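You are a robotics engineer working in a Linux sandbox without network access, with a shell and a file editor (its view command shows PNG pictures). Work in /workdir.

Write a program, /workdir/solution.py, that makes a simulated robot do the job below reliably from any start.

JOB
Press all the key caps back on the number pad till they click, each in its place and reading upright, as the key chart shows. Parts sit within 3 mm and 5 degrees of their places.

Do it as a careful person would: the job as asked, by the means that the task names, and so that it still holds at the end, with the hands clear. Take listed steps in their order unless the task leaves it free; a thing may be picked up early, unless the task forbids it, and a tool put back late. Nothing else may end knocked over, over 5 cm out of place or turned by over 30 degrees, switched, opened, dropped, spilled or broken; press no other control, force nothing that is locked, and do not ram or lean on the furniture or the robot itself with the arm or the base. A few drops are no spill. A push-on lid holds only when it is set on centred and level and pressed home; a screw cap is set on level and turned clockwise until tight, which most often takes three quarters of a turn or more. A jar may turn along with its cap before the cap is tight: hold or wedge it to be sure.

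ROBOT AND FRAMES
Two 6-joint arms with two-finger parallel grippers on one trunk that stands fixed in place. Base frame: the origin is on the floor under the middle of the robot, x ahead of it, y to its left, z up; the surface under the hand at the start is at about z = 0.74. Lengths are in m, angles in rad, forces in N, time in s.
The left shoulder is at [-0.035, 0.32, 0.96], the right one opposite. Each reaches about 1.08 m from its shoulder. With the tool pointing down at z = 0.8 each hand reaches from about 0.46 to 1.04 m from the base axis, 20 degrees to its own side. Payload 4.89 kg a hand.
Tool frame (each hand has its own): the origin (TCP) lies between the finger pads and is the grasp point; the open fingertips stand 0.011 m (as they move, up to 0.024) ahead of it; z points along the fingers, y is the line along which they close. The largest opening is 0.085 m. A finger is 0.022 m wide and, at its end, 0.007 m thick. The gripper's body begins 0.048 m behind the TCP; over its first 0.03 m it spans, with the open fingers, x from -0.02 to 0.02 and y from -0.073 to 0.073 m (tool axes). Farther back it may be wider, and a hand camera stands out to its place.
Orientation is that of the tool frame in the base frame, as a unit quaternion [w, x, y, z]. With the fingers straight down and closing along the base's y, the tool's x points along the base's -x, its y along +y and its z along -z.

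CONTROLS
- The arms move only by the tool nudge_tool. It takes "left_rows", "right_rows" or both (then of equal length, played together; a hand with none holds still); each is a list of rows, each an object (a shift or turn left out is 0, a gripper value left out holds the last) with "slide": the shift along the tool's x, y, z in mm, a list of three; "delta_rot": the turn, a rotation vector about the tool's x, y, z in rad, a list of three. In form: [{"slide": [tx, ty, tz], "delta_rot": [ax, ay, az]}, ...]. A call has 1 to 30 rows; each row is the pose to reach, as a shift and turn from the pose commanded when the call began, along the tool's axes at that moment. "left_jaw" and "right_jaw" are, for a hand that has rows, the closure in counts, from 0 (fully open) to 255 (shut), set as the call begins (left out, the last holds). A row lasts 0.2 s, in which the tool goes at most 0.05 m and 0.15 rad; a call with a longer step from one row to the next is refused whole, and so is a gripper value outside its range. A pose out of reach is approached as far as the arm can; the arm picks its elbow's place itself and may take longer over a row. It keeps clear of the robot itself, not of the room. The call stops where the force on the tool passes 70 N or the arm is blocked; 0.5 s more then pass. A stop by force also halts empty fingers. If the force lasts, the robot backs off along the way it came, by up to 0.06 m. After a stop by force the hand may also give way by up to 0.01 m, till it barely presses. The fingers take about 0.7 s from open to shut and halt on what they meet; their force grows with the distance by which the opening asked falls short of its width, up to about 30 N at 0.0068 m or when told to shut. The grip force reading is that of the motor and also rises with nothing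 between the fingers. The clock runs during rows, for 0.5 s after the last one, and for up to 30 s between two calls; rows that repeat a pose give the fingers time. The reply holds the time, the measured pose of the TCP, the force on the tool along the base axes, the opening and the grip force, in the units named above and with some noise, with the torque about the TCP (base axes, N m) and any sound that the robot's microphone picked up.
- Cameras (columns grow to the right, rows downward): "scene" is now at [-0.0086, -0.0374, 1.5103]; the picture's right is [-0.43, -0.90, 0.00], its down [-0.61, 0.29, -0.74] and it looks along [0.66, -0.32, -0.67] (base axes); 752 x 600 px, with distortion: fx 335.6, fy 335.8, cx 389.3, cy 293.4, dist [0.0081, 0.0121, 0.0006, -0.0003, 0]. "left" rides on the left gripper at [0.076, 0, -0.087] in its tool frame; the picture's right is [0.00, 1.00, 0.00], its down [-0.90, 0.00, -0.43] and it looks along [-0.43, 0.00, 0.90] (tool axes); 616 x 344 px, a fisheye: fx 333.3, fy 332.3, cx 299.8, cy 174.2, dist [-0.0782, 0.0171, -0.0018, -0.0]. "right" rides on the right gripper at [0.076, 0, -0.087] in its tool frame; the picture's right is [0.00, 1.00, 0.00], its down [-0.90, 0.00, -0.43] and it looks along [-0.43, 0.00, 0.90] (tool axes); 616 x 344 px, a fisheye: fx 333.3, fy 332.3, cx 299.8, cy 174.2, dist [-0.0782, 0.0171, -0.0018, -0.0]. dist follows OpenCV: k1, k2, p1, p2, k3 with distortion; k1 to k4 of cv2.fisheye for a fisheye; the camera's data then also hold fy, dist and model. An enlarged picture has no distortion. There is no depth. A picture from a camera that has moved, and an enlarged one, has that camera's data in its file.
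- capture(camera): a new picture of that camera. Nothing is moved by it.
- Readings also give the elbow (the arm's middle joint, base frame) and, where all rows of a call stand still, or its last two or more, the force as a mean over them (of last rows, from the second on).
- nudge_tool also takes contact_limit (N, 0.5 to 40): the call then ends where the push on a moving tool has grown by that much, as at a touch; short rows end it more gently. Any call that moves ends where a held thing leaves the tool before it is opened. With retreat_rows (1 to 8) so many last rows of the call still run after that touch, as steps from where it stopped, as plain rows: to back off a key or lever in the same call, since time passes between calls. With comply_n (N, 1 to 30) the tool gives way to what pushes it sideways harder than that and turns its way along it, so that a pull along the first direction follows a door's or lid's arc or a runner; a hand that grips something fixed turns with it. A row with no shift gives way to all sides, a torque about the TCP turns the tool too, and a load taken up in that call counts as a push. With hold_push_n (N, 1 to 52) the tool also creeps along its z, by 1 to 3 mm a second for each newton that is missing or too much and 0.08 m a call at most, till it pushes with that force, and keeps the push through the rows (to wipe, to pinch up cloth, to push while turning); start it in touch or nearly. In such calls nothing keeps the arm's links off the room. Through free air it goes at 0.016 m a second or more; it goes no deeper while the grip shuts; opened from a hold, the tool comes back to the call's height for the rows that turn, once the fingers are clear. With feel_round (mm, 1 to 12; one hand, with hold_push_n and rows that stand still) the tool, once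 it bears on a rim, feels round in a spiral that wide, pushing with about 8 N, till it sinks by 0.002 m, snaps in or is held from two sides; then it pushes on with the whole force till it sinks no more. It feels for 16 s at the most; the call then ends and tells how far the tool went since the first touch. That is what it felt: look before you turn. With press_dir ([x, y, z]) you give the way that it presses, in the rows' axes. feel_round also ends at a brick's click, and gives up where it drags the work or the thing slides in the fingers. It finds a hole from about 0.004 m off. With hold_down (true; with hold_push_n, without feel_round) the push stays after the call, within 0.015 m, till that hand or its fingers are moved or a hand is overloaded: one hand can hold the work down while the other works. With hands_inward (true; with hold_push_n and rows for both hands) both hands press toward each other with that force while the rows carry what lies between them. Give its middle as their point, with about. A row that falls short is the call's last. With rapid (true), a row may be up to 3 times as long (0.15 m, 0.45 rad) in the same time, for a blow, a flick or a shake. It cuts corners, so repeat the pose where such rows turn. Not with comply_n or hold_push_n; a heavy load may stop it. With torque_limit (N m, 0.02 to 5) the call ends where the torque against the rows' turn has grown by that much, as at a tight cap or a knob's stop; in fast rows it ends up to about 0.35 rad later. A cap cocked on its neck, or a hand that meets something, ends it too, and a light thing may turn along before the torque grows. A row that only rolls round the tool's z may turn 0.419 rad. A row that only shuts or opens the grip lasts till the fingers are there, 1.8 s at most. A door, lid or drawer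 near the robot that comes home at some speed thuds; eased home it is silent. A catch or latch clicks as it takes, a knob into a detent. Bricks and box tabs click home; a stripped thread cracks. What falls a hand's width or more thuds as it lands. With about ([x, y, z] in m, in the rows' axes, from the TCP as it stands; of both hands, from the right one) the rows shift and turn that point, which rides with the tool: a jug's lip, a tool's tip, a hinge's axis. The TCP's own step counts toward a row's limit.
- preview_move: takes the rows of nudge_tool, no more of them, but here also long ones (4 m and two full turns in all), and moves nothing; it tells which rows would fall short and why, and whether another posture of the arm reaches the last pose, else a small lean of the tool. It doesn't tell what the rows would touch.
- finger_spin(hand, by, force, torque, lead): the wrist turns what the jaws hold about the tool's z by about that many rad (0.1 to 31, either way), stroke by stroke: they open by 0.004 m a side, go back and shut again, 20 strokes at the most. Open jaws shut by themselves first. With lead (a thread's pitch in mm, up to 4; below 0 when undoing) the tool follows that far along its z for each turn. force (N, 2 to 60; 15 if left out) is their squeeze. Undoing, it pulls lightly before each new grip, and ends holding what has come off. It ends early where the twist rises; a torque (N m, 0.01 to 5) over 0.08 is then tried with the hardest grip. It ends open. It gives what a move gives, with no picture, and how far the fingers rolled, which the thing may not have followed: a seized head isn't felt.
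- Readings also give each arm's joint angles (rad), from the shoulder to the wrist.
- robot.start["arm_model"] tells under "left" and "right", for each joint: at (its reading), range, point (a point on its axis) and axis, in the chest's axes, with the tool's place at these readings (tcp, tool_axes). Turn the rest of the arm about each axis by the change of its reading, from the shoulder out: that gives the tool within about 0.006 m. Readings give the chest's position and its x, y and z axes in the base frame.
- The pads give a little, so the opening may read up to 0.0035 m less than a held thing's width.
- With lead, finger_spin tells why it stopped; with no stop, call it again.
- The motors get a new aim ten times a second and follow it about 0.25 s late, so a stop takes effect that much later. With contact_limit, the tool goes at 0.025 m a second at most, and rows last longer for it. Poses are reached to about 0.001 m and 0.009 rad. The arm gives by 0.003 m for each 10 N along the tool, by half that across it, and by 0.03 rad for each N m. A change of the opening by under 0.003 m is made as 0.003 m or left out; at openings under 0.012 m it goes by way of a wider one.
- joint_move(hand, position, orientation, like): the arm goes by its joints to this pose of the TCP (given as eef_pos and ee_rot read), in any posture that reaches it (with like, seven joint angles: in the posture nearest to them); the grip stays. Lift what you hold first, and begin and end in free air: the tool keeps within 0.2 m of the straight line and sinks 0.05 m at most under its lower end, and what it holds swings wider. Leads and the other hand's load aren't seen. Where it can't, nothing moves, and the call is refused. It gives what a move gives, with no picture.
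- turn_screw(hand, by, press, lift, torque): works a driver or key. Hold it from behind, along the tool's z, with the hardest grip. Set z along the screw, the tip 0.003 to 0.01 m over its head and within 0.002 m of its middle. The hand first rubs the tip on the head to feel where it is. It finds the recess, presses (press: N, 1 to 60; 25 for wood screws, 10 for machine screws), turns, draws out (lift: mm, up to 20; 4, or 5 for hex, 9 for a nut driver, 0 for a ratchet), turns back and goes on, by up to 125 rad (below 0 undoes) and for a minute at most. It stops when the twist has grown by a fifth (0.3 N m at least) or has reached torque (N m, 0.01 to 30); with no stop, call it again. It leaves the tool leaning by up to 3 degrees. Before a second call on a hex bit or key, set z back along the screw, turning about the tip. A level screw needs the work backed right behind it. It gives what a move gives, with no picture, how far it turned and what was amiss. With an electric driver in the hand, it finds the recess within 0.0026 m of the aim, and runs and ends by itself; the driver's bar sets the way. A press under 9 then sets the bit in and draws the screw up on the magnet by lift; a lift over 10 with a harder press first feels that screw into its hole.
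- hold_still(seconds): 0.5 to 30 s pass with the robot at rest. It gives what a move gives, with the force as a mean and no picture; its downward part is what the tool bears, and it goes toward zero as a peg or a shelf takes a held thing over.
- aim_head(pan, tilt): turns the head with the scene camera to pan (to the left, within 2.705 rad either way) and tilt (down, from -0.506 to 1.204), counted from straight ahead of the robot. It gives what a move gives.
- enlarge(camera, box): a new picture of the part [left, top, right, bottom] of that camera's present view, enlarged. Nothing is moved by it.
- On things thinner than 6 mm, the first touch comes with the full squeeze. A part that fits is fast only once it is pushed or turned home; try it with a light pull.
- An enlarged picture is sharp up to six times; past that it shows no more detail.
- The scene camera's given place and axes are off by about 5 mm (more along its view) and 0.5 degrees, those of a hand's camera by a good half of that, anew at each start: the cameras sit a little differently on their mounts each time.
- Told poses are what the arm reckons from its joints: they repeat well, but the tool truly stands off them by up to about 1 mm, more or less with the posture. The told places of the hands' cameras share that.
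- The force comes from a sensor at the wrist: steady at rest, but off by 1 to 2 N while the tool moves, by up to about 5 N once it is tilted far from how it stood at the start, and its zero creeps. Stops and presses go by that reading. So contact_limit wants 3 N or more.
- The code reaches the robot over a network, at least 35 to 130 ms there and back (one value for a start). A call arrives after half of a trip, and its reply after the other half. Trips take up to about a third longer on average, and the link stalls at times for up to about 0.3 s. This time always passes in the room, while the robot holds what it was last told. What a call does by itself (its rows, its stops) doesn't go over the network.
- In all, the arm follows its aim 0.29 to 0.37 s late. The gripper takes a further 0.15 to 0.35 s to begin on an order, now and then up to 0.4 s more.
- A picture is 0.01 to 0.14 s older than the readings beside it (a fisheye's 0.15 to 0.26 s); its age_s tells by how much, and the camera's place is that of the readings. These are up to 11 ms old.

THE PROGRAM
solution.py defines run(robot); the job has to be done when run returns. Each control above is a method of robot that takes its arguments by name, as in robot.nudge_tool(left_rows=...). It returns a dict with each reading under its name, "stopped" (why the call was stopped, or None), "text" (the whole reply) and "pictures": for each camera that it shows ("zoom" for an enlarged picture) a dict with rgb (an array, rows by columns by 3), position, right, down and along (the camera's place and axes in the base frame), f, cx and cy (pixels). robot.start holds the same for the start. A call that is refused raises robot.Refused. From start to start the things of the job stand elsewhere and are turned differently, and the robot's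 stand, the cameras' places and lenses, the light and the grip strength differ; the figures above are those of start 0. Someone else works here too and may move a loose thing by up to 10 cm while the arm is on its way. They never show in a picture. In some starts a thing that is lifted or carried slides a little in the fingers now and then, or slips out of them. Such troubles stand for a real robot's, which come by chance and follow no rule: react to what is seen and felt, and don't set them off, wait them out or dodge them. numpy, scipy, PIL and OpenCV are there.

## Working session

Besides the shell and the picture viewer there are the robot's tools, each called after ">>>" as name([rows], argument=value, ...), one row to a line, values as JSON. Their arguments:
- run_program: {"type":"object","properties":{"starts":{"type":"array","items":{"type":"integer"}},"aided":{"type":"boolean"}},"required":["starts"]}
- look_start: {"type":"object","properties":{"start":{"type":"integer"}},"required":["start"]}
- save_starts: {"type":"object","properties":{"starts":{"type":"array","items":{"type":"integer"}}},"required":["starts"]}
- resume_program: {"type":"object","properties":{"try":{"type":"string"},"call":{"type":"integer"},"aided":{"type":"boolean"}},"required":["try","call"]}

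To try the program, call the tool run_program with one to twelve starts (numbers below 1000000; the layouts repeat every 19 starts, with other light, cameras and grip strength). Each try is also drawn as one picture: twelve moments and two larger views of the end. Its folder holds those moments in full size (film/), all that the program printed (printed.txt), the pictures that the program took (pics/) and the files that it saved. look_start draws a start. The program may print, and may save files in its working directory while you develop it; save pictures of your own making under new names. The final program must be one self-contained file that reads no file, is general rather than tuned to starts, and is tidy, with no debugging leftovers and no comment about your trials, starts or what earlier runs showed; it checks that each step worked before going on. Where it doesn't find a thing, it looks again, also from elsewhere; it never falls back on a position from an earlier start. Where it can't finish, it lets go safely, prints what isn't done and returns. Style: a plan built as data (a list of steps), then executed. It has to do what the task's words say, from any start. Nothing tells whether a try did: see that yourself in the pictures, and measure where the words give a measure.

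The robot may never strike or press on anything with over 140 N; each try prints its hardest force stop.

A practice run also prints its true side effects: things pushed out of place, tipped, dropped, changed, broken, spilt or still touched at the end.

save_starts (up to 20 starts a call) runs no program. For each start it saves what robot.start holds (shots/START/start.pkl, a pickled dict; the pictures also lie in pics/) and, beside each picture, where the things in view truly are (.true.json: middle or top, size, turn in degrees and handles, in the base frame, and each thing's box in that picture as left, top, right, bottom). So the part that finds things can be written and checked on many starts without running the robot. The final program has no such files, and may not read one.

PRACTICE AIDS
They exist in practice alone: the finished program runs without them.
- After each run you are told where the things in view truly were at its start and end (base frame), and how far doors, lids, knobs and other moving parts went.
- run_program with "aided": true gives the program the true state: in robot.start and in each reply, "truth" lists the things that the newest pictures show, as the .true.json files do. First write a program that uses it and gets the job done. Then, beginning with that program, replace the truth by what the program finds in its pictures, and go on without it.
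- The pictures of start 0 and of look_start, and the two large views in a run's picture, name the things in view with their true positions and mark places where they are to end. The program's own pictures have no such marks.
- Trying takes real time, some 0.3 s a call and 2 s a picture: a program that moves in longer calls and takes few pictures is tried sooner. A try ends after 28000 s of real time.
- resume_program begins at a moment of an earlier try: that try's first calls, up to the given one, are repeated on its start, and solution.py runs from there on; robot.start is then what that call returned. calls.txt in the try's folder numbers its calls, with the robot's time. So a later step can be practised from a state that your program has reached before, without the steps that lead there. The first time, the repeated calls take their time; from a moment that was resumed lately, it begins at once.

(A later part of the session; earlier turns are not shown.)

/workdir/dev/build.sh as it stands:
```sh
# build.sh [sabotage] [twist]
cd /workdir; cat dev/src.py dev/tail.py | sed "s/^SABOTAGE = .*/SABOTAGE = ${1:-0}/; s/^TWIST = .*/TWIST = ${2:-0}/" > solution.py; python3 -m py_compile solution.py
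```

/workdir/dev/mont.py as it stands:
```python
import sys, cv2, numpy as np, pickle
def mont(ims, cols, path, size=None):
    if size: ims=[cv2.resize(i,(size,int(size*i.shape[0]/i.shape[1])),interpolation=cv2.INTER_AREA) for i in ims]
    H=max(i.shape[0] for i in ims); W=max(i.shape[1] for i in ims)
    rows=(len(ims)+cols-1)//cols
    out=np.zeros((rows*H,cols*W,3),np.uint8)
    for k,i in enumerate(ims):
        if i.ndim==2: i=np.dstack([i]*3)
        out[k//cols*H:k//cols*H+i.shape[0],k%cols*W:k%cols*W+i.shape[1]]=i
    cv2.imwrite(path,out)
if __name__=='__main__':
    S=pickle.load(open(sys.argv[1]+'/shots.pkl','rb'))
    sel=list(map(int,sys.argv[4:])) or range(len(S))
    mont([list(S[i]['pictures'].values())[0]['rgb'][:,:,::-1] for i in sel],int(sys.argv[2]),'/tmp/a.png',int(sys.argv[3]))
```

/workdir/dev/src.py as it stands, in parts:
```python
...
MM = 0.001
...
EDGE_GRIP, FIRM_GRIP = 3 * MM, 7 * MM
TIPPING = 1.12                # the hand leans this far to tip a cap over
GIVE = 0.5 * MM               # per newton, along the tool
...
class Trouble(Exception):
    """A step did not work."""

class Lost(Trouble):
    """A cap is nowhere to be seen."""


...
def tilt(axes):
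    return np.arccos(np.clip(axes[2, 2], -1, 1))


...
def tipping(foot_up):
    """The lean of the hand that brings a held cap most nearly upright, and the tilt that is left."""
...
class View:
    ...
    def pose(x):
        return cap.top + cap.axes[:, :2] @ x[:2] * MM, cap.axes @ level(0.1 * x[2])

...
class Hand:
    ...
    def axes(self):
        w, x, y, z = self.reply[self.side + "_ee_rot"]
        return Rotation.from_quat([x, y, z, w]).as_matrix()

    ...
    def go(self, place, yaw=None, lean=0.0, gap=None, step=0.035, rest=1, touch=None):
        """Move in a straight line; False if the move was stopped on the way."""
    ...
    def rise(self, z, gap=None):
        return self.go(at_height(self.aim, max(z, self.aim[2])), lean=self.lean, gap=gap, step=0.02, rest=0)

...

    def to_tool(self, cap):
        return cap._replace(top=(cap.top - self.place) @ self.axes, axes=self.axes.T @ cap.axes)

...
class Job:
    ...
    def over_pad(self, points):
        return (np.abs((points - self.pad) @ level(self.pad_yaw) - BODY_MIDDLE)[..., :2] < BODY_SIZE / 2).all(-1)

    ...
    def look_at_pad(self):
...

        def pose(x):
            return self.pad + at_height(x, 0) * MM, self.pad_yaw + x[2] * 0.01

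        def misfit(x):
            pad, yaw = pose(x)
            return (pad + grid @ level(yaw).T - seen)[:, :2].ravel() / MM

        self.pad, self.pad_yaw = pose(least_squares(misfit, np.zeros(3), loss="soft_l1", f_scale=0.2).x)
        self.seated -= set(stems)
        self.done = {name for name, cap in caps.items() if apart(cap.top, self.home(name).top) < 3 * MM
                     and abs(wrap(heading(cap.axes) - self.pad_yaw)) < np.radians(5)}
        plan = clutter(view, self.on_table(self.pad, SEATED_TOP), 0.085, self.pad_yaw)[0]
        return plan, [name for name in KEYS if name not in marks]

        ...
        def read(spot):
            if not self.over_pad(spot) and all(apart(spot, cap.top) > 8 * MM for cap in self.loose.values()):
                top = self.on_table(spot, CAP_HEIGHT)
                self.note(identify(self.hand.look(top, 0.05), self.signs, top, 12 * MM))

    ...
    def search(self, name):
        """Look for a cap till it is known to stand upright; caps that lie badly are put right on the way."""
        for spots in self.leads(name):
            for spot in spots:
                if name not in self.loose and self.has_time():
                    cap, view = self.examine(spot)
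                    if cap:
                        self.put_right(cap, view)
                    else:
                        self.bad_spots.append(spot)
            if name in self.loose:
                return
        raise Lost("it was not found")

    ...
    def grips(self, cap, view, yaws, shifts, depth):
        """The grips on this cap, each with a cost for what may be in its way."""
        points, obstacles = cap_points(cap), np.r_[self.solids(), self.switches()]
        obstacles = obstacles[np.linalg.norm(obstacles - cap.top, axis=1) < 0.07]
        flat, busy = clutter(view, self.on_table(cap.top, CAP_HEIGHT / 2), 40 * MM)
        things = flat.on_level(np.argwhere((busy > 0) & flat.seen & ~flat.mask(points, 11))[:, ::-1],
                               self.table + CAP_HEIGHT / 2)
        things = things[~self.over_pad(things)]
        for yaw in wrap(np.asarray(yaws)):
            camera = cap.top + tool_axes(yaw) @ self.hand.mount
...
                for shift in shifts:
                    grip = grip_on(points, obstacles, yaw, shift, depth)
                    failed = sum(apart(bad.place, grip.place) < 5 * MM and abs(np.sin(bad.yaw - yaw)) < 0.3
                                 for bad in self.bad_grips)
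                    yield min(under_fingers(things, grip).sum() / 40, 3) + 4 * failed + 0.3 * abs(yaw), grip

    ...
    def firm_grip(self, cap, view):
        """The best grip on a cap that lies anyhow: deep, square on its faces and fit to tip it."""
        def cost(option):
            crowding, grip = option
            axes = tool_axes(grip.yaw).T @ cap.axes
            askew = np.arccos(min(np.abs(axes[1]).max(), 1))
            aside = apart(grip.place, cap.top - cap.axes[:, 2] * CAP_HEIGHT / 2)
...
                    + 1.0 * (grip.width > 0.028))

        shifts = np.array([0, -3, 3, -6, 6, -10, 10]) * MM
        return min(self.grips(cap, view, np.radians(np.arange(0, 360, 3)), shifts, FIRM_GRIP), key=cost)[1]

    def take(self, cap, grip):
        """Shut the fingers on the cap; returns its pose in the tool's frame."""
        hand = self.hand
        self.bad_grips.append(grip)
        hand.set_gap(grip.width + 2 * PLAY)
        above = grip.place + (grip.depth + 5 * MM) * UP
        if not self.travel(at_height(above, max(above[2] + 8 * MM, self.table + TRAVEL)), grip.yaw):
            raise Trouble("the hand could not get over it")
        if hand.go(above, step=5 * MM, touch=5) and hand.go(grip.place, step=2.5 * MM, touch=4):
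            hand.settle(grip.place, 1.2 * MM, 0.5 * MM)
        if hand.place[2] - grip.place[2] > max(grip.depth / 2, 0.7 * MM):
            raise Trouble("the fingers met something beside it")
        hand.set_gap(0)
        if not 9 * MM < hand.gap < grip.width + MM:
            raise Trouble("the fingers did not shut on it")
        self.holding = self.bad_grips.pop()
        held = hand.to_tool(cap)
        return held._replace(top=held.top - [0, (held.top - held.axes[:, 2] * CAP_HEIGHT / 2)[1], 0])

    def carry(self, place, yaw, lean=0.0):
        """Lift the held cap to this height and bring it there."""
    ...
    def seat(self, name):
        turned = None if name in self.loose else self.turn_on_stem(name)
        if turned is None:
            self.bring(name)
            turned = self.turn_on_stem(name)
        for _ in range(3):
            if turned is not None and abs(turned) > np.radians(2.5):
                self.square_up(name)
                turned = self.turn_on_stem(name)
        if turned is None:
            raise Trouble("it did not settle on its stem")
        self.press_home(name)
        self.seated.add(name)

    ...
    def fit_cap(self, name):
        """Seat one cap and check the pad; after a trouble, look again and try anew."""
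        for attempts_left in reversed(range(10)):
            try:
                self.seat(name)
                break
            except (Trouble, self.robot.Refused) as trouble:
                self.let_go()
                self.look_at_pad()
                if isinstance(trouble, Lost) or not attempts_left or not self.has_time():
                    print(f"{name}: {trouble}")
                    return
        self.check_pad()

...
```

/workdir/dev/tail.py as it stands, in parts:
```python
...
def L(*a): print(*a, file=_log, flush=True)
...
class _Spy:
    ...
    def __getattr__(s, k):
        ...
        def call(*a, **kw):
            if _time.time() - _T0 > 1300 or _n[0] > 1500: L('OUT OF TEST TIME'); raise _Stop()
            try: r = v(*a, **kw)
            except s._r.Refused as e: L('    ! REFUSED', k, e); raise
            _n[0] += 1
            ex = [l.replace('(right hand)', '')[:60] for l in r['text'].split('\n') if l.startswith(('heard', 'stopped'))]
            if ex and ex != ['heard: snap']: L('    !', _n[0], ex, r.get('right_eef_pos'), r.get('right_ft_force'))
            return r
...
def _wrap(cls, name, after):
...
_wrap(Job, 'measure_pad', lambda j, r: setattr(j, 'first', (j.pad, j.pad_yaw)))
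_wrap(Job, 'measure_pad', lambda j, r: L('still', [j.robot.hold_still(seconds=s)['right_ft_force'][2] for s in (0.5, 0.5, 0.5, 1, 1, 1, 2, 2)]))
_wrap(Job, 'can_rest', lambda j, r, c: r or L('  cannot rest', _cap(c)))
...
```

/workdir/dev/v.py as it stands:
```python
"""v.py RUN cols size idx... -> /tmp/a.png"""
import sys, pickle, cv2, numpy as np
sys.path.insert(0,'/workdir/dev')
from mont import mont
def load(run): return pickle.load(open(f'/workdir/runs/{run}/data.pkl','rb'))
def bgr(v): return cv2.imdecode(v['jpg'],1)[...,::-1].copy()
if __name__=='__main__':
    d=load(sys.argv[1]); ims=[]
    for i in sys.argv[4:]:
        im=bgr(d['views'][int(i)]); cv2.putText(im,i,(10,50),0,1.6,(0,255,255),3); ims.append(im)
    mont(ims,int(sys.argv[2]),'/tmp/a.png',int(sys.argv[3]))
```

```bash
cd /workdir; python3 - <<'E'
s=open('dev/src.py').read()
def rep(a,b,n=1):
    global s
    assert s.count(a)==n,(s.count(a),a)
    s=s.replace(a,b)
rep('''TIPPING = 1.12 ''','''WRIST = (-2.7, 1.95)          # the yaws that the wrist reaches all over the table
TIPPING = 1.12 ''')
rep('''            if camera[0] < max(self.origin[0] + 0.1, cap.top[0] + 0.015):      # the chart stands behind the pad
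''','''            clear_of_chart = camera[0] < max(self.origin[0] + 0.1, cap.top[0] + 0.015)
            if clear_of_chart and WRIST[0] < yaw < WRIST[1]:
''')
rep('''            return (crowding - grip.depth / MM + 9 * askew + 0.2 * aside / MM + 4 * tipping(axes[:, 2])[1]
                    + 1.0 * (grip.width > 0.028))
''','''            by_ends = (grip.width > 0.028) * (-5 if upside_down else 1)      # a long cap only rolls sideways
            return crowding - grip.depth / MM + 9 * askew + 0.2 * aside / MM + 4 * tipping(axes[:, 2])[1] + by_ends
''')
rep('''        shifts = np.array([0, -3, 3, -6, 6, -10, 10]) * MM
''','''        upside_down, shifts = tilt(cap.axes) > 2.5, np.array([0, -3, 3, -6, 6, -10, 10]) * MM
''')
rep('''        self.pad, self.pad_yaw = pose(least_squares(misfit, np.zeros(3), loss="soft_l1", f_scale=0.2).x)
''','''        moved = least_squares(misfit, np.zeros(3), loss="soft_l1", f_scale=0.2).x
        self.pad, self.pad_yaw = pose(moved * np.clip(np.linalg.norm(moved) / 1.5, 0.4, 1))      # small shifts are partly noise
''')
rep('''    def to_tool(self, cap):''','''    def load(self):
        """The weight on the tool, felt at rest."""
        return -self.robot.hold_still(seconds=1.5)[self.side + "_ft_force"][2]

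    def to_tool(self, cap):''')
rep('''            raise Trouble("the hand could not get over it")
        if hand.go(above, step=5 * MM, touch=5) and''','''            raise Trouble("the hand could not get over it")
        on_pad = self.over_pad(cap.top)
        empty = hand.load() if on_pad else None
        if hand.go(above, step=5 * MM, touch=5) and''')
rep('''        held = hand.to_tool(cap)
        return held''','''        held = hand.to_tool(cap)
        if on_pad and hand.rise(hand.aim[2] + 12 * MM) and hand.load() - empty > 0.7:
            raise DeadEnd("it is stuck on the pad")
        return held''')
rep('''class Lost(Trouble):
    """A cap is nowhere to be seen."""''','''class DeadEnd(Trouble):
    """A step did not work, and repeating it at once will not help."""''')
rep('raise Lost(','raise DeadEnd(')
rep('isinstance(trouble, Lost)','isinstance(trouble, DeadEnd)')
rep('np.radians(2.5)','np.radians(3)')
open('dev/src.py','w').write(s)
t=open('dev/tail.py').read()
t=t.replace("_wrap(Job, 'measure_pad', lambda j, r: L('still', [j.robot.hold_still(seconds=s)['right_ft_force'][2] for s in (0.5, 0.5, 0.5, 1, 1, 1, 2, 2)]))","_wrap(Hand, 'load', lambda h, r: L('  load', r))")
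t=t.replace("if ex and ex != ['heard: snap']:","if ex and ex != ['heard: snap'] and _n[0] > 30:")
open('dev/tail.py','w').write(t)
E
cat > dev/s.sh <<'E'
# s.sh RUNPREFIX : unusual lines of the logs
for f in /workdir/runs/$1*/log.txt; do echo "== $f"; grep -vE "^\('|  take|  held|  pressed \[\([^)]*True\)\]$|  rest -?[0-2]\.|  pad \[.*hidden \[\] undone \[\]|  firm|chart try [0-3] |rest None" $f | cut -c1-${2:-140}; done
E
grep -h "  held" runs/015_*/log.txt | sed 's/[][,]//g' | awk '{print $2,$3,$5,$6}' | python3 -c "
import sys,numpy as np; a=np.loadtxt(sys.stdin); print(np.percentile(a,[0,5,50,95,100],axis=0))"
sh dev/build.sh 0 0
```

```text
[[-0.8    -0.2    -2.      0.822 ]
 [-0.7    -0.1    -1.065   0.8915]
 [-0.4     0.1     0.      0.9515]
 [ 0.      0.3     0.765   0.9949]
 [ 0.2     0.3     1.3     0.998 ]]
```

>>> run_program(starts=[110,111,112,113,114,115,116,117])

```text
start 110: the program ran to its end; ended at 1160 s after 718 calls; force stops 0; side effects: none; picture: runs/016_start110/film.png
truly, at the start (base frame, m): num lock key cap middle [0.635, -0.356, 0.746], turned -19.0 degrees; slash key cap middle [0.626, -0.613, 0.746], turned -90.0 degrees; star key cap middle [0.767, -0.31, 0.746], turned -141.0 degrees; minus key cap middle [0.518, -0.452, 0.746], turned 52.0 degrees; seven key cap middle [0.597, -0.448, 0.746], turned 76.0 degrees; eight key cap middle [0.787, -0.73, 0.746], turned 80.0 degrees; nine key cap middle [0.715, -0.625, 0.746], turned -71.0 degrees; plus key cap middle [0.672, -0.241, 0.746], turned -119.0 degrees; four key cap middle [0.56, -0.49, 0.746], turned -149.0 degrees; five key cap middle [0.705, -0.576, 0.746], turned -95.0 degrees; six key cap middle [0.553, -0.289, 0.746], turned 176.0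 degrees; one key cap middle [0.846, -0.285, 0.746], turned 56.0 degrees; two key cap middle [0.665, -0.606, 0.746], turned 167.0 degrees; three key cap middle [0.704, -0.342, 0.746], turned 82.0 degrees; enter key cap middle [0.535, -0.401, 0.746], turned -58.0 degrees; zero key cap middle [0.67, -0.292, 0.746], turned -21.0 degrees
truly, at the end (base frame, m): num lock key cap middle [0.749, -0.411, 0.767], turned -90.0 degrees; slash key cap middle [0.749, -0.43, 0.767], turned -91.0 degrees; star key cap middle [0.748, -0.449, 0.767], turned -91.0 degrees; minus key cap middle [0.748, -0.468, 0.767], turned -92.0 degrees; seven key cap middle [0.73, -0.411, 0.767], turned -91.0 degrees; eight key cap middle [0.73, -0.43, 0.767], turned -91.0 degrees; nine key cap middle [0.729, -0.449, 0.767], turned -91.0 degrees; plus key cap middle [0.719, -0.468, 0.767], turned -91.0 degrees; four key cap middle [0.711, -0.411, 0.767], turned -91.0 degrees; five key cap middle [0.711, -0.43, 0.767], turned -91.0 degrees; six key cap middle [0.71, -0.449, 0.767], turned -91.0 degrees; one key cap middle [0.692, -0.41, 0.767], turned -90.0 degrees; two key cap middle [0.692, -0.429, 0.767], turned -91.0 degrees; three key cap middle [0.691, -0.448, 0.767], turned -91.0 degrees; enter key cap middle [0.681, -0.467, 0.767], turned -91.0 degrees; zero key cap middle [0.673, -0.42, 0.767], turned -91.0 degrees
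All key caps are pressed home.

start 111: the program ran to its end; ended at 1278 s after 756 calls; force stops 0; side effects: none; picture: runs/016_start111/film.png
truly, at the start (base frame, m): num lock key cap middle [0.529, -0.236, 0.746], turned -124.0 degrees; slash key cap middle [0.658, -0.783, 0.746], turned -66.0 degrees; star key cap middle [0.725, -0.299, 0.746], turned -108.0 degrees; minus key cap middle [0.543, -0.63, 0.746], turned -143.0 degrees; seven key cap middle [0.474, -0.411, 0.746], turned -104.0 degrees; eight key cap middle [0.493, -0.462, 0.746], turned 171.0 degrees; nine key cap middle [0.775, -0.391, 0.746], turned -170.0 degrees; plus key cap middle [0.724, -0.363, 0.746], turned -89.0 degrees; four key cap middle [0.767, -0.678, 0.746], turned -22.0 degrees; five key cap middle [0.72, -0.543, 0.746], turned 172.0 degrees; six key cap middle [0.564, -0.401, 0.746], turned 165.0 degrees; one key cap middle [0.639, -0.289, 0.746], turned -57.0 degrees; two key cap middle [0.593, -0.327, 0.746], turned -171.0 degrees; three key cap middle [0.728, -0.227, 0.746], turned 176.0 degrees; enter key cap middle [0.656, -0.536, 0.746], turned 116.0 degrees; zero key cap middle [0.556, -0.48, 0.746], turned -4.0 degrees
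truly, at the end (base frame, m): num lock key cap middle [0.696, -0.411, 0.767], turned -90.0 degrees; slash key cap middle [0.696, -0.43, 0.767], turned -89.0 degrees; star key cap middle [0.696, -0.449, 0.767], turned -92.0 degrees; minus key cap middle [0.696, -0.468, 0.767], turned -90.0 degrees; seven key cap middle [0.677, -0.411, 0.767], turned -90.0 degrees; eight key cap middle [0.677, -0.43, 0.767], turned -90.0 degrees; nine key cap middle [0.677, -0.449, 0.767], turned -90.0 degrees; plus key cap middle [0.668, -0.468, 0.767], turned -90.0 degrees; four key cap middle [0.658, -0.411, 0.767], turned -90.0 degrees; five key cap middle [0.658, -0.43, 0.767], turned -90.0 degrees; six key cap middle [0.658, -0.449, 0.767], turned -91.0 degrees; one key cap middle [0.639, -0.411, 0.767], turned -91.0 degrees; two key cap middle [0.639, -0.43, 0.767], turned -90.0 degrees; three key cap middle [0.639, -0.449, 0.767], turned -92.0 degrees; enter key cap middle [0.63, -0.468, 0.767], turned -90.0 degrees; zero key cap middle [0.62, -0.421, 0.767], turned -91.0 degrees
three: it is stuck on the pad
enter: it is stuck on the pad
zero: it is stuck on the pad
All key caps are pressed home.

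start 112: the program ran to its end; ended at 830 s after 545 calls; force stops 0; side effects: none; picture: runs/016_start112/film.png
truly, at the start (base frame, m): num lock key cap middle [0.513, -0.549, 0.746], turned 80.0 degrees; slash key cap middle [0.818, -0.321, 0.746], turned 133.0 degrees; star key cap middle [0.709, -0.344, 0.746], turned 154.0 degrees; minus key cap middle [0.646, -0.609, 0.746], turned 71.0 degrees; seven key cap middle [0.777, -0.573, 0.746], turned -118.0 degrees; eight key cap middle [0.572, -0.444, 0.746], turned 86.0 degrees; nine key cap middle [0.615, -0.546, 0.746], turned -108.0 degrees; plus key cap middle [0.623, -0.209, 0.746], turned -34.0 degrees; four key cap middle [0.503, -0.477, 0.746], turned -137.0 degrees; five key cap middle [0.778, -0.703, 0.746], turned 71.0 degrees; six key cap middle [0.767, -0.36, 0.746], turned -58.0 degrees; one key cap middle [0.827, -0.467, 0.746], turned 31.0 degrees; two key cap middle [0.557, -0.205, 0.746], turned 44.0 degrees; three key cap middle [0.551, -0.406, 0.746], turned -106.0 degrees; enter key cap middle [0.654, -0.332, 0.746], turned -73.0 degrees; zero key cap middle [0.722, -0.545, 0.746], turned 28.0 degrees
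truly, at the end (base frame, m): num lock key cap middle [0.746, -0.411, 0.767], turned -91.0 degrees; slash key cap middle [0.746, -0.43, 0.767], turned -91.0 degrees; star key cap middle [0.746, -0.449, 0.767], turned -90.0 degrees; minus key cap middle [0.746, -0.468, 0.767], turned -91.0 degrees; seven key cap middle [0.727, -0.411, 0.767], turned -91.0 degrees; eight key cap middle [0.727, -0.43, 0.767], turned -90.0 degrees; nine key cap middle [0.727, -0.449, 0.767], turned -90.0 degrees; plus key cap middle [0.718, -0.468, 0.767], turned -90.0 degrees; four key cap middle [0.708, -0.411, 0.767], turned -90.0 degrees; five key cap middle [0.708, -0.43, 0.767], turned -90.0 degrees; six key cap middle [0.708, -0.449, 0.767], turned -90.0 degrees; one key cap middle [0.689, -0.411, 0.767], turned -90.0 degrees; two key cap middle [0.689, -0.43, 0.767], turned -90.0 degrees; three key cap middle [0.689, -0.449, 0.767], turned -90.0 degrees; enter key cap middle [0.68, -0.468, 0.767], turned -90.0 degrees; zero key cap middle [0.67, -0.421, 0.767], turned -90.0 degrees
All key caps are pressed home.

start 113: the program ran to its end; ended at 861 s after 557 calls; force stops 0; side effects: none; picture: runs/016_start113/film.png
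truly, at the start (base frame, m): num lock key cap middle [0.652, -0.264, 0.746], turned -97.0 degrees; slash key cap middle [0.704, -0.616, 0.746], turned 129.0 degrees; star key cap middle [0.578, -0.258, 0.746], turned -25.0 degrees; minus key cap middle [0.831, -0.274, 0.746], turned -136.0 degrees; seven key cap middle [0.808, -0.648, 0.746], turned -22.0 degrees; eight key cap middle [0.724, -0.533, 0.746], turned 149.0 degrees; nine key cap middle [0.669, -0.548, 0.746], turned -67.0 degrees; plus key cap middle [0.729, -0.34, 0.746], turned 153.0 degrees; four key cap middle [0.471, -0.594, 0.746], turned -6.0 degrees; five key cap middle [0.527, -0.58, 0.746], turned -175.0 degrees; six key cap middle [0.69, -0.681, 0.746], turned 73.0 degrees; one key cap middle [0.845, -0.183, 0.746], turned -121.0 degrees; two key cap middle [0.842, -0.47, 0.746], turned 83.0 degrees; three key cap middle [0.798, -0.218, 0.746], turned 119.0 degrees; enter key cap middle [0.705, -0.263, 0.746], turned -121.0 degrees; zero key cap middle [0.791, -0.323, 0.746], turned 69.0 degrees
truly, at the end (base frame, m): num lock key cap middle [0.746, -0.411, 0.767], turned -90.0 degrees; slash key cap middle [0.746, -0.43, 0.767], turned -90.0 degrees; star key cap middle [0.746, -0.449, 0.767], turned -90.0 degrees; minus key cap middle [0.746, -0.468, 0.767], turned -90.0 degrees; seven key cap middle [0.727, -0.411, 0.767], turned -90.0 degrees; eight key cap middle [0.727, -0.43, 0.767], turned -91.0 degrees; nine key cap middle [0.727, -0.449, 0.767], turned -90.0 degrees; plus key cap middle [0.718, -0.468, 0.767], turned -90.0 degrees; four key cap middle [0.708, -0.411, 0.767], turned -90.0 degrees; five key cap middle [0.708, -0.43, 0.767], turned -90.0 degrees; six key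 cap middle [0.708, -0.449, 0.767], turned -88.0 degrees; one key cap middle [0.689, -0.411, 0.767], turned -89.0 degrees; two key cap middle [0.689, -0.43, 0.767], turned -90.0 degrees; three key cap middle [0.689, -0.449, 0.767], turned -90.0 degrees; enter key cap middle [0.68, -0.468, 0.767], turned -90.0 degrees; zero key cap middle [0.67, -0.421, 0.767], turned -91.0 degrees
All key caps are pressed home.

start 114: the program ran to its end; ended at 932 s after 605 calls; force stops 0; side effects: none; picture: runs/016_start114/film.png
truly, at the start (base frame, m): num lock key cap middle [0.556, -0.338, 0.746], turned -63.0 degrees; slash key cap middle [0.879, -0.495, 0.746], turned 97.0 degrees; star key cap middle [0.653, -0.357, 0.746], turned 89.0 degrees; minus key cap middle [0.861, -0.625, 0.746], turned 57.0 degrees; seven key cap middle [0.672, -0.584, 0.746], turned -103.0 degrees; eight key cap middle [0.701, -0.524, 0.746], turned -5.0 degrees; nine key cap middle [0.643, -0.204, 0.746], turned -15.0 degrees; plus key cap middle [0.83, -0.533, 0.746], turned -36.0 degrees; four key cap middle [0.741, -0.526, 0.746], turned 69.0 degrees; five key cap middle [0.756, -0.646, 0.746], turned -46.0 degrees; six key cap middle [0.715, -0.57, 0.746], turned 161.0 degrees; one key cap middle [0.615, -0.371, 0.746], turned -175.0 degrees; two key cap middle [0.791, -0.339, 0.746], turned 150.0 degrees; three key cap middle [0.717, -0.269, 0.746], turned 120.0 degrees; enter key cap middle [0.873, -0.355, 0.746], turned -28.0 degrees; zero key cap middle [0.719, -0.352, 0.746], turned 156.0 degrees
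truly, at the end (base frame, m): num lock key cap middle [0.796, -0.412, 0.767], turned -90.0 degrees; slash key cap middle [0.796, -0.431, 0.767], turned -89.0 degrees; star key cap middle [0.796, -0.45, 0.767], turned -91.0 degrees; minus key cap middle [0.796, -0.469, 0.767], turned -91.0 degrees; seven key cap middle [0.777, -0.412, 0.767], turned -90.0 degrees; eight key cap middle [0.777, -0.431, 0.767], turned -90.0 degrees; nine key cap middle [0.777, -0.45, 0.767], turned -90.0 degrees; plus key cap middle [0.768, -0.469, 0.767], turned -90.0 degrees; four key cap middle [0.758, -0.412, 0.767], turned -90.0 degrees; five key cap middle [0.758, -0.431, 0.767], turned -90.0 degrees; six key cap middle [0.758, -0.45, 0.767], turned -90.0 degrees; one key cap middle [0.739, -0.412, 0.767], turned -90.0 degrees; two key cap middle [0.739, -0.431, 0.767], turned -89.0 degrees; three key cap middle [0.739, -0.45, 0.767], turned -90.0 degrees; enter key cap middle [0.73, -0.469, 0.767], turned -90.0 degrees; zero key cap middle [0.72, -0.421, 0.767], turned -90.0 degrees
All key caps are pressed home.

start 115: the program ran to its end; ended at 806 s after 560 calls; force stops 0; side effects: none; picture: runs/016_start115/film.png
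truly, at the start (base frame, m): num lock key cap middle [0.519, -0.411, 0.746], turned -76.0 degrees; slash key cap middle [0.541, -0.35, 0.746], turned -20.0 degrees; star key cap middle [0.733, -0.413, 0.746], turned 172.0 degrees; minus key cap middle [0.687, -0.329, 0.746], turned 39.0 degrees; seven key cap middle [0.419, -0.682, 0.746], turned 144.0 degrees; eight key cap middle [0.736, -0.551, 0.746], turned 96.0 degrees; nine key cap middle [0.486, -0.33, 0.746], turned 153.0 degrees; plus key cap middle [0.637, -0.275, 0.746], turned 77.0 degrees; four key cap middle [0.392, -0.644, 0.746], turned -82.0 degrees; five key cap middle [0.589, -0.32, 0.746], turned -68.0 degrees; six key cap middle [0.56, -0.647, 0.746], turned -87.0 degrees; one key cap middle [0.693, -0.192, 0.746], turned -166.0 degrees; two key cap middle [0.342, -0.422, 0.746], turned -36.0 degrees; three key cap middle [0.44, -0.235, 0.746], turned 91.0 degrees; enter key cap middle [0.41, -0.519, 0.746], turned -53.0 degrees; zero key cap middle [0.478, -0.565, 0.746], turned -2.0 degrees
truly, at the end (base frame, m): num lock key cap middle [0.648, -0.411, 0.767], turned -91.0 degrees; slash key cap middle [0.648, -0.43, 0.767], turned -91.0 degrees; star key cap middle [0.647, -0.449, 0.767], turned -90.0 degrees; minus key cap middle [0.647, -0.468, 0.767], turned -91.0 degrees; seven key cap middle [0.629, -0.411, 0.767], turned -92.0 degrees; eight key cap middle [0.629, -0.43, 0.767], turned -91.0 degrees; nine key cap middle [0.628, -0.449, 0.767], turned -90.0 degrees; plus key cap middle [0.619, -0.468, 0.767], turned -90.0 degrees; four key cap middle [0.61, -0.411, 0.767], turned -91.0 degrees; five key cap middle [0.61, -0.43, 0.767], turned -90.0 degrees; six key cap middle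 [0.609, -0.449, 0.767], turned -91.0 degrees; one key cap middle [0.591, -0.411, 0.767], turned -88.0 degrees; two key cap middle [0.591, -0.43, 0.767], turned -89.0 degrees; three key cap middle [0.59, -0.449, 0.767], turned -91.0 degrees; enter key cap middle [0.581, -0.468, 0.767], turned -91.0 degrees; zero key cap middle [0.572, -0.42, 0.767], turned -93.0 degrees
All key caps are pressed home.

start 116: the program ran to its end; ended at 864 s after 545 calls; force stops 0; side effects: none; picture: runs/016_start116/film.png
truly, at the start (base frame, m): num lock key cap middle [0.868, -0.371, 0.746], turned -38.0 degrees; slash key cap middle [0.731, -0.69, 0.746], turned -51.0 degrees; star key cap middle [0.829, -0.54, 0.746], turned -16.0 degrees; minus key cap middle [0.674, -0.399, 0.746], turned -112.0 degrees; seven key cap middle [0.815, -0.63, 0.746], turned 161.0 degrees; eight key cap middle [0.66, -0.698, 0.746], turned -1.0 degrees; nine key cap middle [0.875, -0.503, 0.746], turned -76.0 degrees; plus key cap middle [0.699, -0.304, 0.746], turned 15.0 degrees; four key cap middle [0.593, -0.641, 0.746], turned -134.0 degrees; five key cap middle [0.593, -0.535, 0.746], turned 122.0 degrees; six key cap middle [0.698, -0.607, 0.746], turned -94.0 degrees; one key cap middle [0.575, -0.492, 0.746], turned -91.0 degrees; two key cap middle [0.713, -0.226, 0.746], turned -59.0 degrees; three key cap middle [0.743, -0.302, 0.746], turned -129.0 degrees; enter key cap middle [0.76, -0.588, 0.746], turned 136.0 degrees; zero key cap middle [0.522, -0.476, 0.746], turned -99.0 degrees
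truly, at the end (base frame, m): num lock key cap middle [0.796, -0.411, 0.767], turned -90.0 degrees; slash key cap middle [0.796, -0.43, 0.767], turned -90.0 degrees; star key cap middle [0.796, -0.449, 0.767], turned -90.0 degrees; minus key cap middle [0.796, -0.468, 0.767], turned -92.0 degrees; seven key cap middle [0.777, -0.411, 0.767], turned -89.0 degrees; eight key cap middle [0.777, -0.43, 0.767], turned -90.0 degrees; nine key cap middle [0.777, -0.449, 0.767], turned -89.0 degrees; plus key cap middle [0.768, -0.468, 0.767], turned -90.0 degrees; four key cap middle [0.758, -0.411, 0.767], turned -90.0 degrees; five key cap middle [0.758, -0.43, 0.767], turned -90.0 degrees; six key cap middle [0.758, -0.449, 0.767], turned -89.0 degrees; one key cap middle [0.739, -0.411, 0.767], turned -91.0 degrees; two key cap middle [0.739, -0.43, 0.767], turned -89.0 degrees; three key cap middle [0.739, -0.449, 0.767], turned -90.0 degrees; enter key cap middle [0.73, -0.468, 0.767], turned -89.0 degrees; zero key cap middle [0.72, -0.421, 0.767], turned -90.0 degrees
All key caps are pressed home.

start 117: the program ran to its end; ended at 892 s after 566 calls; force stops 0; side effects: none; picture: runs/016_start117/film.png
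truly, at the start (base frame, m): num lock key cap middle [0.5, -0.227, 0.746], turned 53.0 degrees; slash key cap middle [0.568, -0.686, 0.746], turned -8.0 degrees; star key cap middle [0.64, -0.347, 0.746], turned -16.0 degrees; minus key cap middle [0.652, -0.589, 0.746], turned 125.0 degrees; seven key cap middle [0.499, -0.423, 0.746], turned 172.0 degrees; eight key cap middle [0.737, -0.45, 0.746], turned 89.0 degrees; nine key cap middle [0.6, -0.2, 0.746], turned -51.0 degrees; plus key cap middle [0.372, -0.312, 0.746], turned 52.0 degrees; four key cap middle [0.54, -0.349, 0.746], turned -27.0 degrees; five key cap middle [0.571, -0.584, 0.746], turned -26.0 degrees; six key cap middle [0.609, -0.662, 0.746], turned -39.0 degrees; one key cap middle [0.704, -0.199, 0.746], turned 75.0 degrees; two key cap middle [0.718, -0.265, 0.746], turned 47.0 degrees; three key cap middle [0.667, -0.536, 0.746], turned 13.0 degrees; enter key cap middle [0.539, -0.525, 0.746], turned 144.0 degrees; zero key cap middle [0.492, -0.365, 0.746], turned 33.0 degrees
truly, at the end (base frame, m): num lock key cap middle [0.646, -0.411, 0.767], turned -90.0 degrees; slash key cap middle [0.646, -0.43, 0.767], turned -90.0 degrees; star key cap middle [0.646, -0.449, 0.767], turned -90.0 degrees; minus key cap middle [0.646, -0.468, 0.767], turned -90.0 degrees; seven key cap middle [0.627, -0.411, 0.767], turned -90.0 degrees; eight key cap middle [0.627, -0.43, 0.767], turned -90.0 degrees; nine key cap middle [0.627, -0.449, 0.767], turned -90.0 degrees; plus key cap middle [0.618, -0.468, 0.767], turned -90.0 degrees; four key cap middle [0.608, -0.411, 0.767], turned -90.0 degrees; five key cap middle [0.608, -0.43, 0.767], turned -92.0 degrees; six key cap middle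 [0.608, -0.449, 0.767], turned -90.0 degrees; one key cap middle [0.589, -0.411, 0.767], turned -90.0 degrees; two key cap middle [0.589, -0.43, 0.767], turned -90.0 degrees; three key cap middle [0.589, -0.449, 0.767], turned -90.0 degrees; enter key cap middle [0.58, -0.468, 0.767], turned -90.0 degrees; zero key cap middle [0.57, -0.421, 0.767], turned -90.0 degrees
All key caps are pressed home.
```

```bash
cd /workdir; cp dev/src.py dev/src_v3.py; sh dev/s.sh 016 135 | grep -v "^pad \[\|^survey 17\|^real time"
```

```text
== /workdir/runs/016_start110/log.txt
    ! 299 ['stopped in row 9 : the held thing left the tool; the command'] [0.7181, -0.4688, 0.8121] [-0.3, -0.4, -0.4]
  TROUBLE carry it slipped out of the fingers call 299 view 80
  pad [0.23, 0.06] 0.03 hidden ['nine', 'six'] undone ['nine'] clock 443 view 81
  pad [0.2, 0.12] 0.03 hidden ['nine', 'six'] undone ['nine'] clock 450 view 83
  pad changes [[708.0, -445.0]]
  examine [708.0, -445.0] ('zero', [705.0, -444.0, 781.0], 'tilt', 23.0, 'hd', -93.0, 0.55) call 318 view 87
  load 0.3
  load 0.1
  examine [569.0, -440.0] ('zero', [569.0, -440.0, 753.0], 'tilt', 2.0, 'hd', -1.0, 0.63) call 347 view 92
    ! 433 ['stopped in row 3 : the held thing left the tool; the command'] [0.5827, -0.3202, 0.813] [-0.5, -0.9, -0.6]
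  TROUBLE carry it slipped out of the fingers call 433 view 105
  new things (-0.17, 0.19) [[579.0, -299.0], [698.0, -79.0]] call 449
  examine [579.0, -299.0] ('dot', [588.0, -299.0, 748.0], 'tilt', 96.0, 'hd', -88.0, 0.65) call 458 view 116
  examine [569.0, -440.0] ('dot', [563.0, -444.0, 748.0], 'tilt', 97.0, 'hd', -10.0, 0.7) call 484 view 121
  examine [529.0, -454.0] ('dot', [530.0, -459.0, 752.0], 'tilt', 2.0, 'hd', 6.0, 0.57) call 511 view 126
    ! 576 ['stopped in row 4 : the held thing left the tool; the command'] [0.6729, -0.5619, 0.8127] [-1.8, 0.0, 0.1]
  TROUBLE carry it slipped out of the fingers call 576 view 135
  new things (0, -0.19) [[673.0, -603.0]] call 590
final yaw [1.6, -0.2, 0.3, -0.5, -0.1, 0.1, -0.2, -0.2, 0.5, 0.1, 0.5, 1.2, 0.1, 0.2, 0.1, 0.5, 0.1] match 0.97
== /workdir/runs/016_start111/log.txt
    ! 450 ['stopped in row 2 : the held thing left the tool; the command'] [0.6399, -0.4488, 0.807] [-0.4, 0.1, 0.1]
  TROUBLE set_on_stem it did not go onto its stem call 450 view 105
  pad [0.13, -0.08] -0.11 hidden ['three'] undone [] clock 723 view 106
  pad [0.24, -0.08] -0.1 hidden ['three'] undone [] clock 731 view 108
  pad changes [[641.0, -458.0]]
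  examine [641.0, -458.0] ('dot', [640.0, -461.0, 773.0], 'tilt', 48.0, 'hd', 78.0, 0.69) call 469 view 112
  load -0.7
  load 0.5
  TROUBLE take it is stuck on the pad call 481 view 113
  pad [0.16, -0.06] -0.1 hidden ['three'] undone [] clock 791 view 114
    ! 502 ['stopped in row 4 : the force on the tool changed by as much '] [0.6312, -0.4684, 0.8052] [-0.7, 0.1, -0.1]
  TROUBLE set_on_stem it did not go onto its stem call 502 view 116
  pad [0.12, -0.02] -0.14 hidden ['three'] undone [] clock 835 view 117
  pad [0.17, -0.07] -0.14 hidden ['three'] undone [] clock 843 view 119
  pad changes [[640.0, -453.0]]
  examine [640.0, -453.0] ('dot', [640.0, -454.0, 775.0], 'tilt', 25.0, 'hd', -12.0, 0.59) call 527 view 123
  load -0.4
  load 0.9
  TROUBLE take it is stuck on the pad call 539 view 124
  pad [0.19, -0.14] -0.14 hidden ['three'] undone [] clock 904 view 125
    ! 555 ['stopped in row 1 : the held thing left the tool; the command'] [0.5563, -0.4795, 0.7757] [-0.9, 0.4, 1.3]
  TROUBLE take the fingers did not shut on it call 555 view 126
    ! 556 ['stopped in row 3 : the held thing left the tool; the command'] [0.5563, -0.4793, 0.8132] [-0.5, 0.3, -0.2]
  pad [0.17, -0.17] -0.13 hidden ['three'] undone [] clock 928 view 127
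  pad [0.07, -0.13] -0.13 hidden ['three'] undone [] clock 936 view 129
  pad changes [[640.0, -452.0]]
  examine [640.0, -452.0] ('dot', [640.0, -453.0, 775.0], 'tilt', 23.0, 'hd', -101.0, 0.61) call 574 view 133
  load -0.5
  load 0.4
  TROUBLE take it is stuck on the pad call 586 view 134
  pad [0.08, -0.12] -0.13 hidden ['three'] undone [] clock 995 view 135
  pad [0.05, -0.06] -0.15 hidden ['three'] undone [] clock 1035 view 139
  new things (-0.17, 0.19) [[658.0, -81.0]] call 639
  examine [658.0, -81.0] None call 648 view 150
  new things (0, 0.19) [[822.0, -79.0]] call 653
  new things (-0.17, 0) [[646.0, -257.0], [648.0, -600.0], [579.0, -492.0]] call 660
  examine [646.0, -257.0] None call 669 view 163
  examine [648.0, -600.0] None call 677 view 167
  examine [579.0, -492.0] None call 685 view 171
  new things (0, 0) [[583.0, -490.0], [822.0, -257.0]] call 691
  pad changes [[655.0, -511.0]]
  new things (0, -0.19) [[565.0, -548.0], [583.0, -493.0]] call 702
final yaw [0.4, 1.1, -1.3, -0.1, 0.7, -0.1, 0.3, 0.1, -0.0, 0.3, -0.3, -0.1, 0.0, -1.4, 0.0, -0.6, 0.0] match 0.98
== /workdir/runs/016_start112/log.txt
    ! 323 ['stopped in row 5 : the force on the tool changed by as much '] [0.7085, -0.4113, 0.7974] [0.4, 0.2, 0.8]
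final yaw [-0.4, -1.1, 0.6, -0.6, -0.4, -0.6, 0.2, 0.1, -0.3, -0.0, -0.3, 0.0, -0.4, 0.4, 0.0, 0.5, -0.3] match 0.98
== /workdir/runs/016_start113/log.txt
  new things (0, 0.19) [[908.0, -428.0], [880.0, -67.0]] call 292
    ! 519 ['stopped in row 5 : the force on the tool changed by as much '] [0.6706, -0.4207, 0.7975] [-0.2, 0.1, 0.7]
final yaw [0.6, 0.3, 0.4, 0.0, -0.1, -1.1, -0.3, -0.2, 0.3, 0.2, 2.0, 0.7, -0.1, -0.1, -0.2, -0.5, -0.1] match 0.97
== /workdir/runs/016_start114/log.txt
    ! 168 ['stopped in row 20 : the held thing left the tool; the comman'] [0.7622, -0.4278, 0.8123] [-0.9, -0.2, 0.3]
  TROUBLE carry it slipped out of the fingers call 168 view 65
  pad [0.04, 0.11] 0.0 hidden ['two'] undone [] clock 233 view 66
  pad [-0.02, 0.1] -0.04 hidden ['two'] undone [] clock 239 view 68
  pad changes [[731.0, -434.0]]
  examine [731.0, -434.0] ('dot', [727.0, -431.0, 773.0], 'tilt', 44.0, 'hd', -25.0, 0.59) call 187 view 72
  load -0.6
  load -0.0
  examine [621.0, -443.0] ('dot', [623.0, -441.0, 752.0], 'tilt', 2.0, 'hd', -97.0, 0.66) call 215 view 77
final yaw [-0.0, 0.5, -0.9, -0.5, 0.2, 0.0, -0.2, 0.3, 0.4, -0.1, 0.4, 0.0, 0.8, -0.0, -0.1, 0.3, 2.1] match 0.96
== /workdir/runs/016_start115/log.txt
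    ! 279 ['stopped in row 4 : the force on the tool changed by as much '] [0.6279, -0.4487, 0.7974] [0.1, -0.4, -0.1]
final yaw [-0.1, -0.0, 0.7, -0.4, -1.7, 0.1, 0.4, 0.2, 0.1, 0.1, -0.3, 2.3, 1.0, -0.2, -0.3, -1.6, -0.1] match 0.97
== /workdir/runs/016_start116/log.txt
final yaw [0.1, -0.3, 0.0, -2.2, 1.1, 0.1, 0.5, -0.0, -0.2, 0.3, 1.0, -0.6, 0.5, -0.2, 0.6, 0.2, 0.6] match 0.97
== /workdir/runs/016_start117/log.txt
  pad changes [[628.0, -366.0], [697.0, -353.0]]
  rest 4.8 view 70
  squared [0.0212, 0.0148, 0.0224, 0.0224]
final yaw [-0.2, -0.0, -0.3, 0.1, 0.2, 0.3, 0.3, 0.2, 0.1, -1.9, 0.2, 0.4, 0.2, 0.0, 0.1, 1.0, -0.7] match 0.96
```

```bash
cd /workdir; awk '/view 115/{f=1} f' runs/016_start111/log.txt | grep -E "^\('|  take|  held|  firm|rest" | cut -c1-110 | head -32; echo; grep -B4 -A4 "rest 4.8" runs/016_start117/log.txt | cut -c1-110; python3 dev/v.py 016_start111 4 380 126 163 167 169 171 116 117 125
```

```text
('enter', [657.0, -535.0, 752.0], 'tilt', 0.0, 'hd', -154.0, 0.98) call 492 view 115
  take [-0.4, -0.0, 20.8] gap 0.0339 yaw -64.0 lean [0.0, 0.0]
  held [0.1, -0.0, -0.0] 0.7 0.997 yaw 90.0 view 116
  rest None view 118
  firm [639.0, -451.0, 797.0] yaw 78.0 w 18.6 depth 5.6
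('zero', [556.0, -479.0, 752.0], 'tilt', 0.0, 'hd', 87.0, 1.0) call 550 view 126
  rest None view 128
  firm [640.0, -450.0, 797.0] yaw 81.0 w 18.6 depth 4.9
('dot', [572.0, -265.0, 752.0], 'tilt', 0.0, 'hd', 59.0, 1.0) call 597 view 136
  take [0.0, 0.0, 20.6] gap 0.0152 yaw 59.0 lean [0.0, 0.0]
  held [-0.3, 0.0, 0.0] -0.5 0.901 yaw -0.0 view 137
  rest 0.1 view 138
  rest -1.3 view 140
  rest None view 142
('enter', [560.0, -533.0, 752.0], 'tilt', 0.0, 'hd', -155.0, 0.98) call 705 view 181
  take [-0.1, 0.0, 21.0] gap 0.0339 yaw -65.0 lean [0.0, 0.0]
  held [-0.1, -0.0, -0.0] 0.1 0.998 yaw 90.0 view 182
  rest 0.0 view 183
('zero', [566.0, -479.0, 752.0], 'tilt', 0.0, 'hd', 91.0, 1.0) call 731 view 185
  take [0.2, 0.0, 20.3] gap 0.0152 yaw 1.0 lean [0.0, 0.0]
  held [-0.5, -0.1, -0.0] -1.0 0.934 yaw -90.0 view 186
  rest -0.6 view 187

  pad [-0.18, -0.16] -0.01 hidden [] undone [] clock 264 view 67
('minus', [653.0, -590.0, 753.0], 'tilt', 0.0, 'hd', -145.0, 0.99) call 190 view 68
  take [0.0, -0.0, 20.9] gap 0.0152 yaw -55.0 lean [0.0, 0.0]
  held [-0.1, 0.1, -0.0] -0.1 0.988 yaw 90.0 view 69
  rest 4.8 view 70
  squared [0.0212, 0.0148, 0.0224, 0.0224]
  rest -0.0 view 71
  pressed [(0.1, 17.3, True)]
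  pad [-0.06, -0.07] 0.02 hidden [] undone [] clock 328 view 72
```

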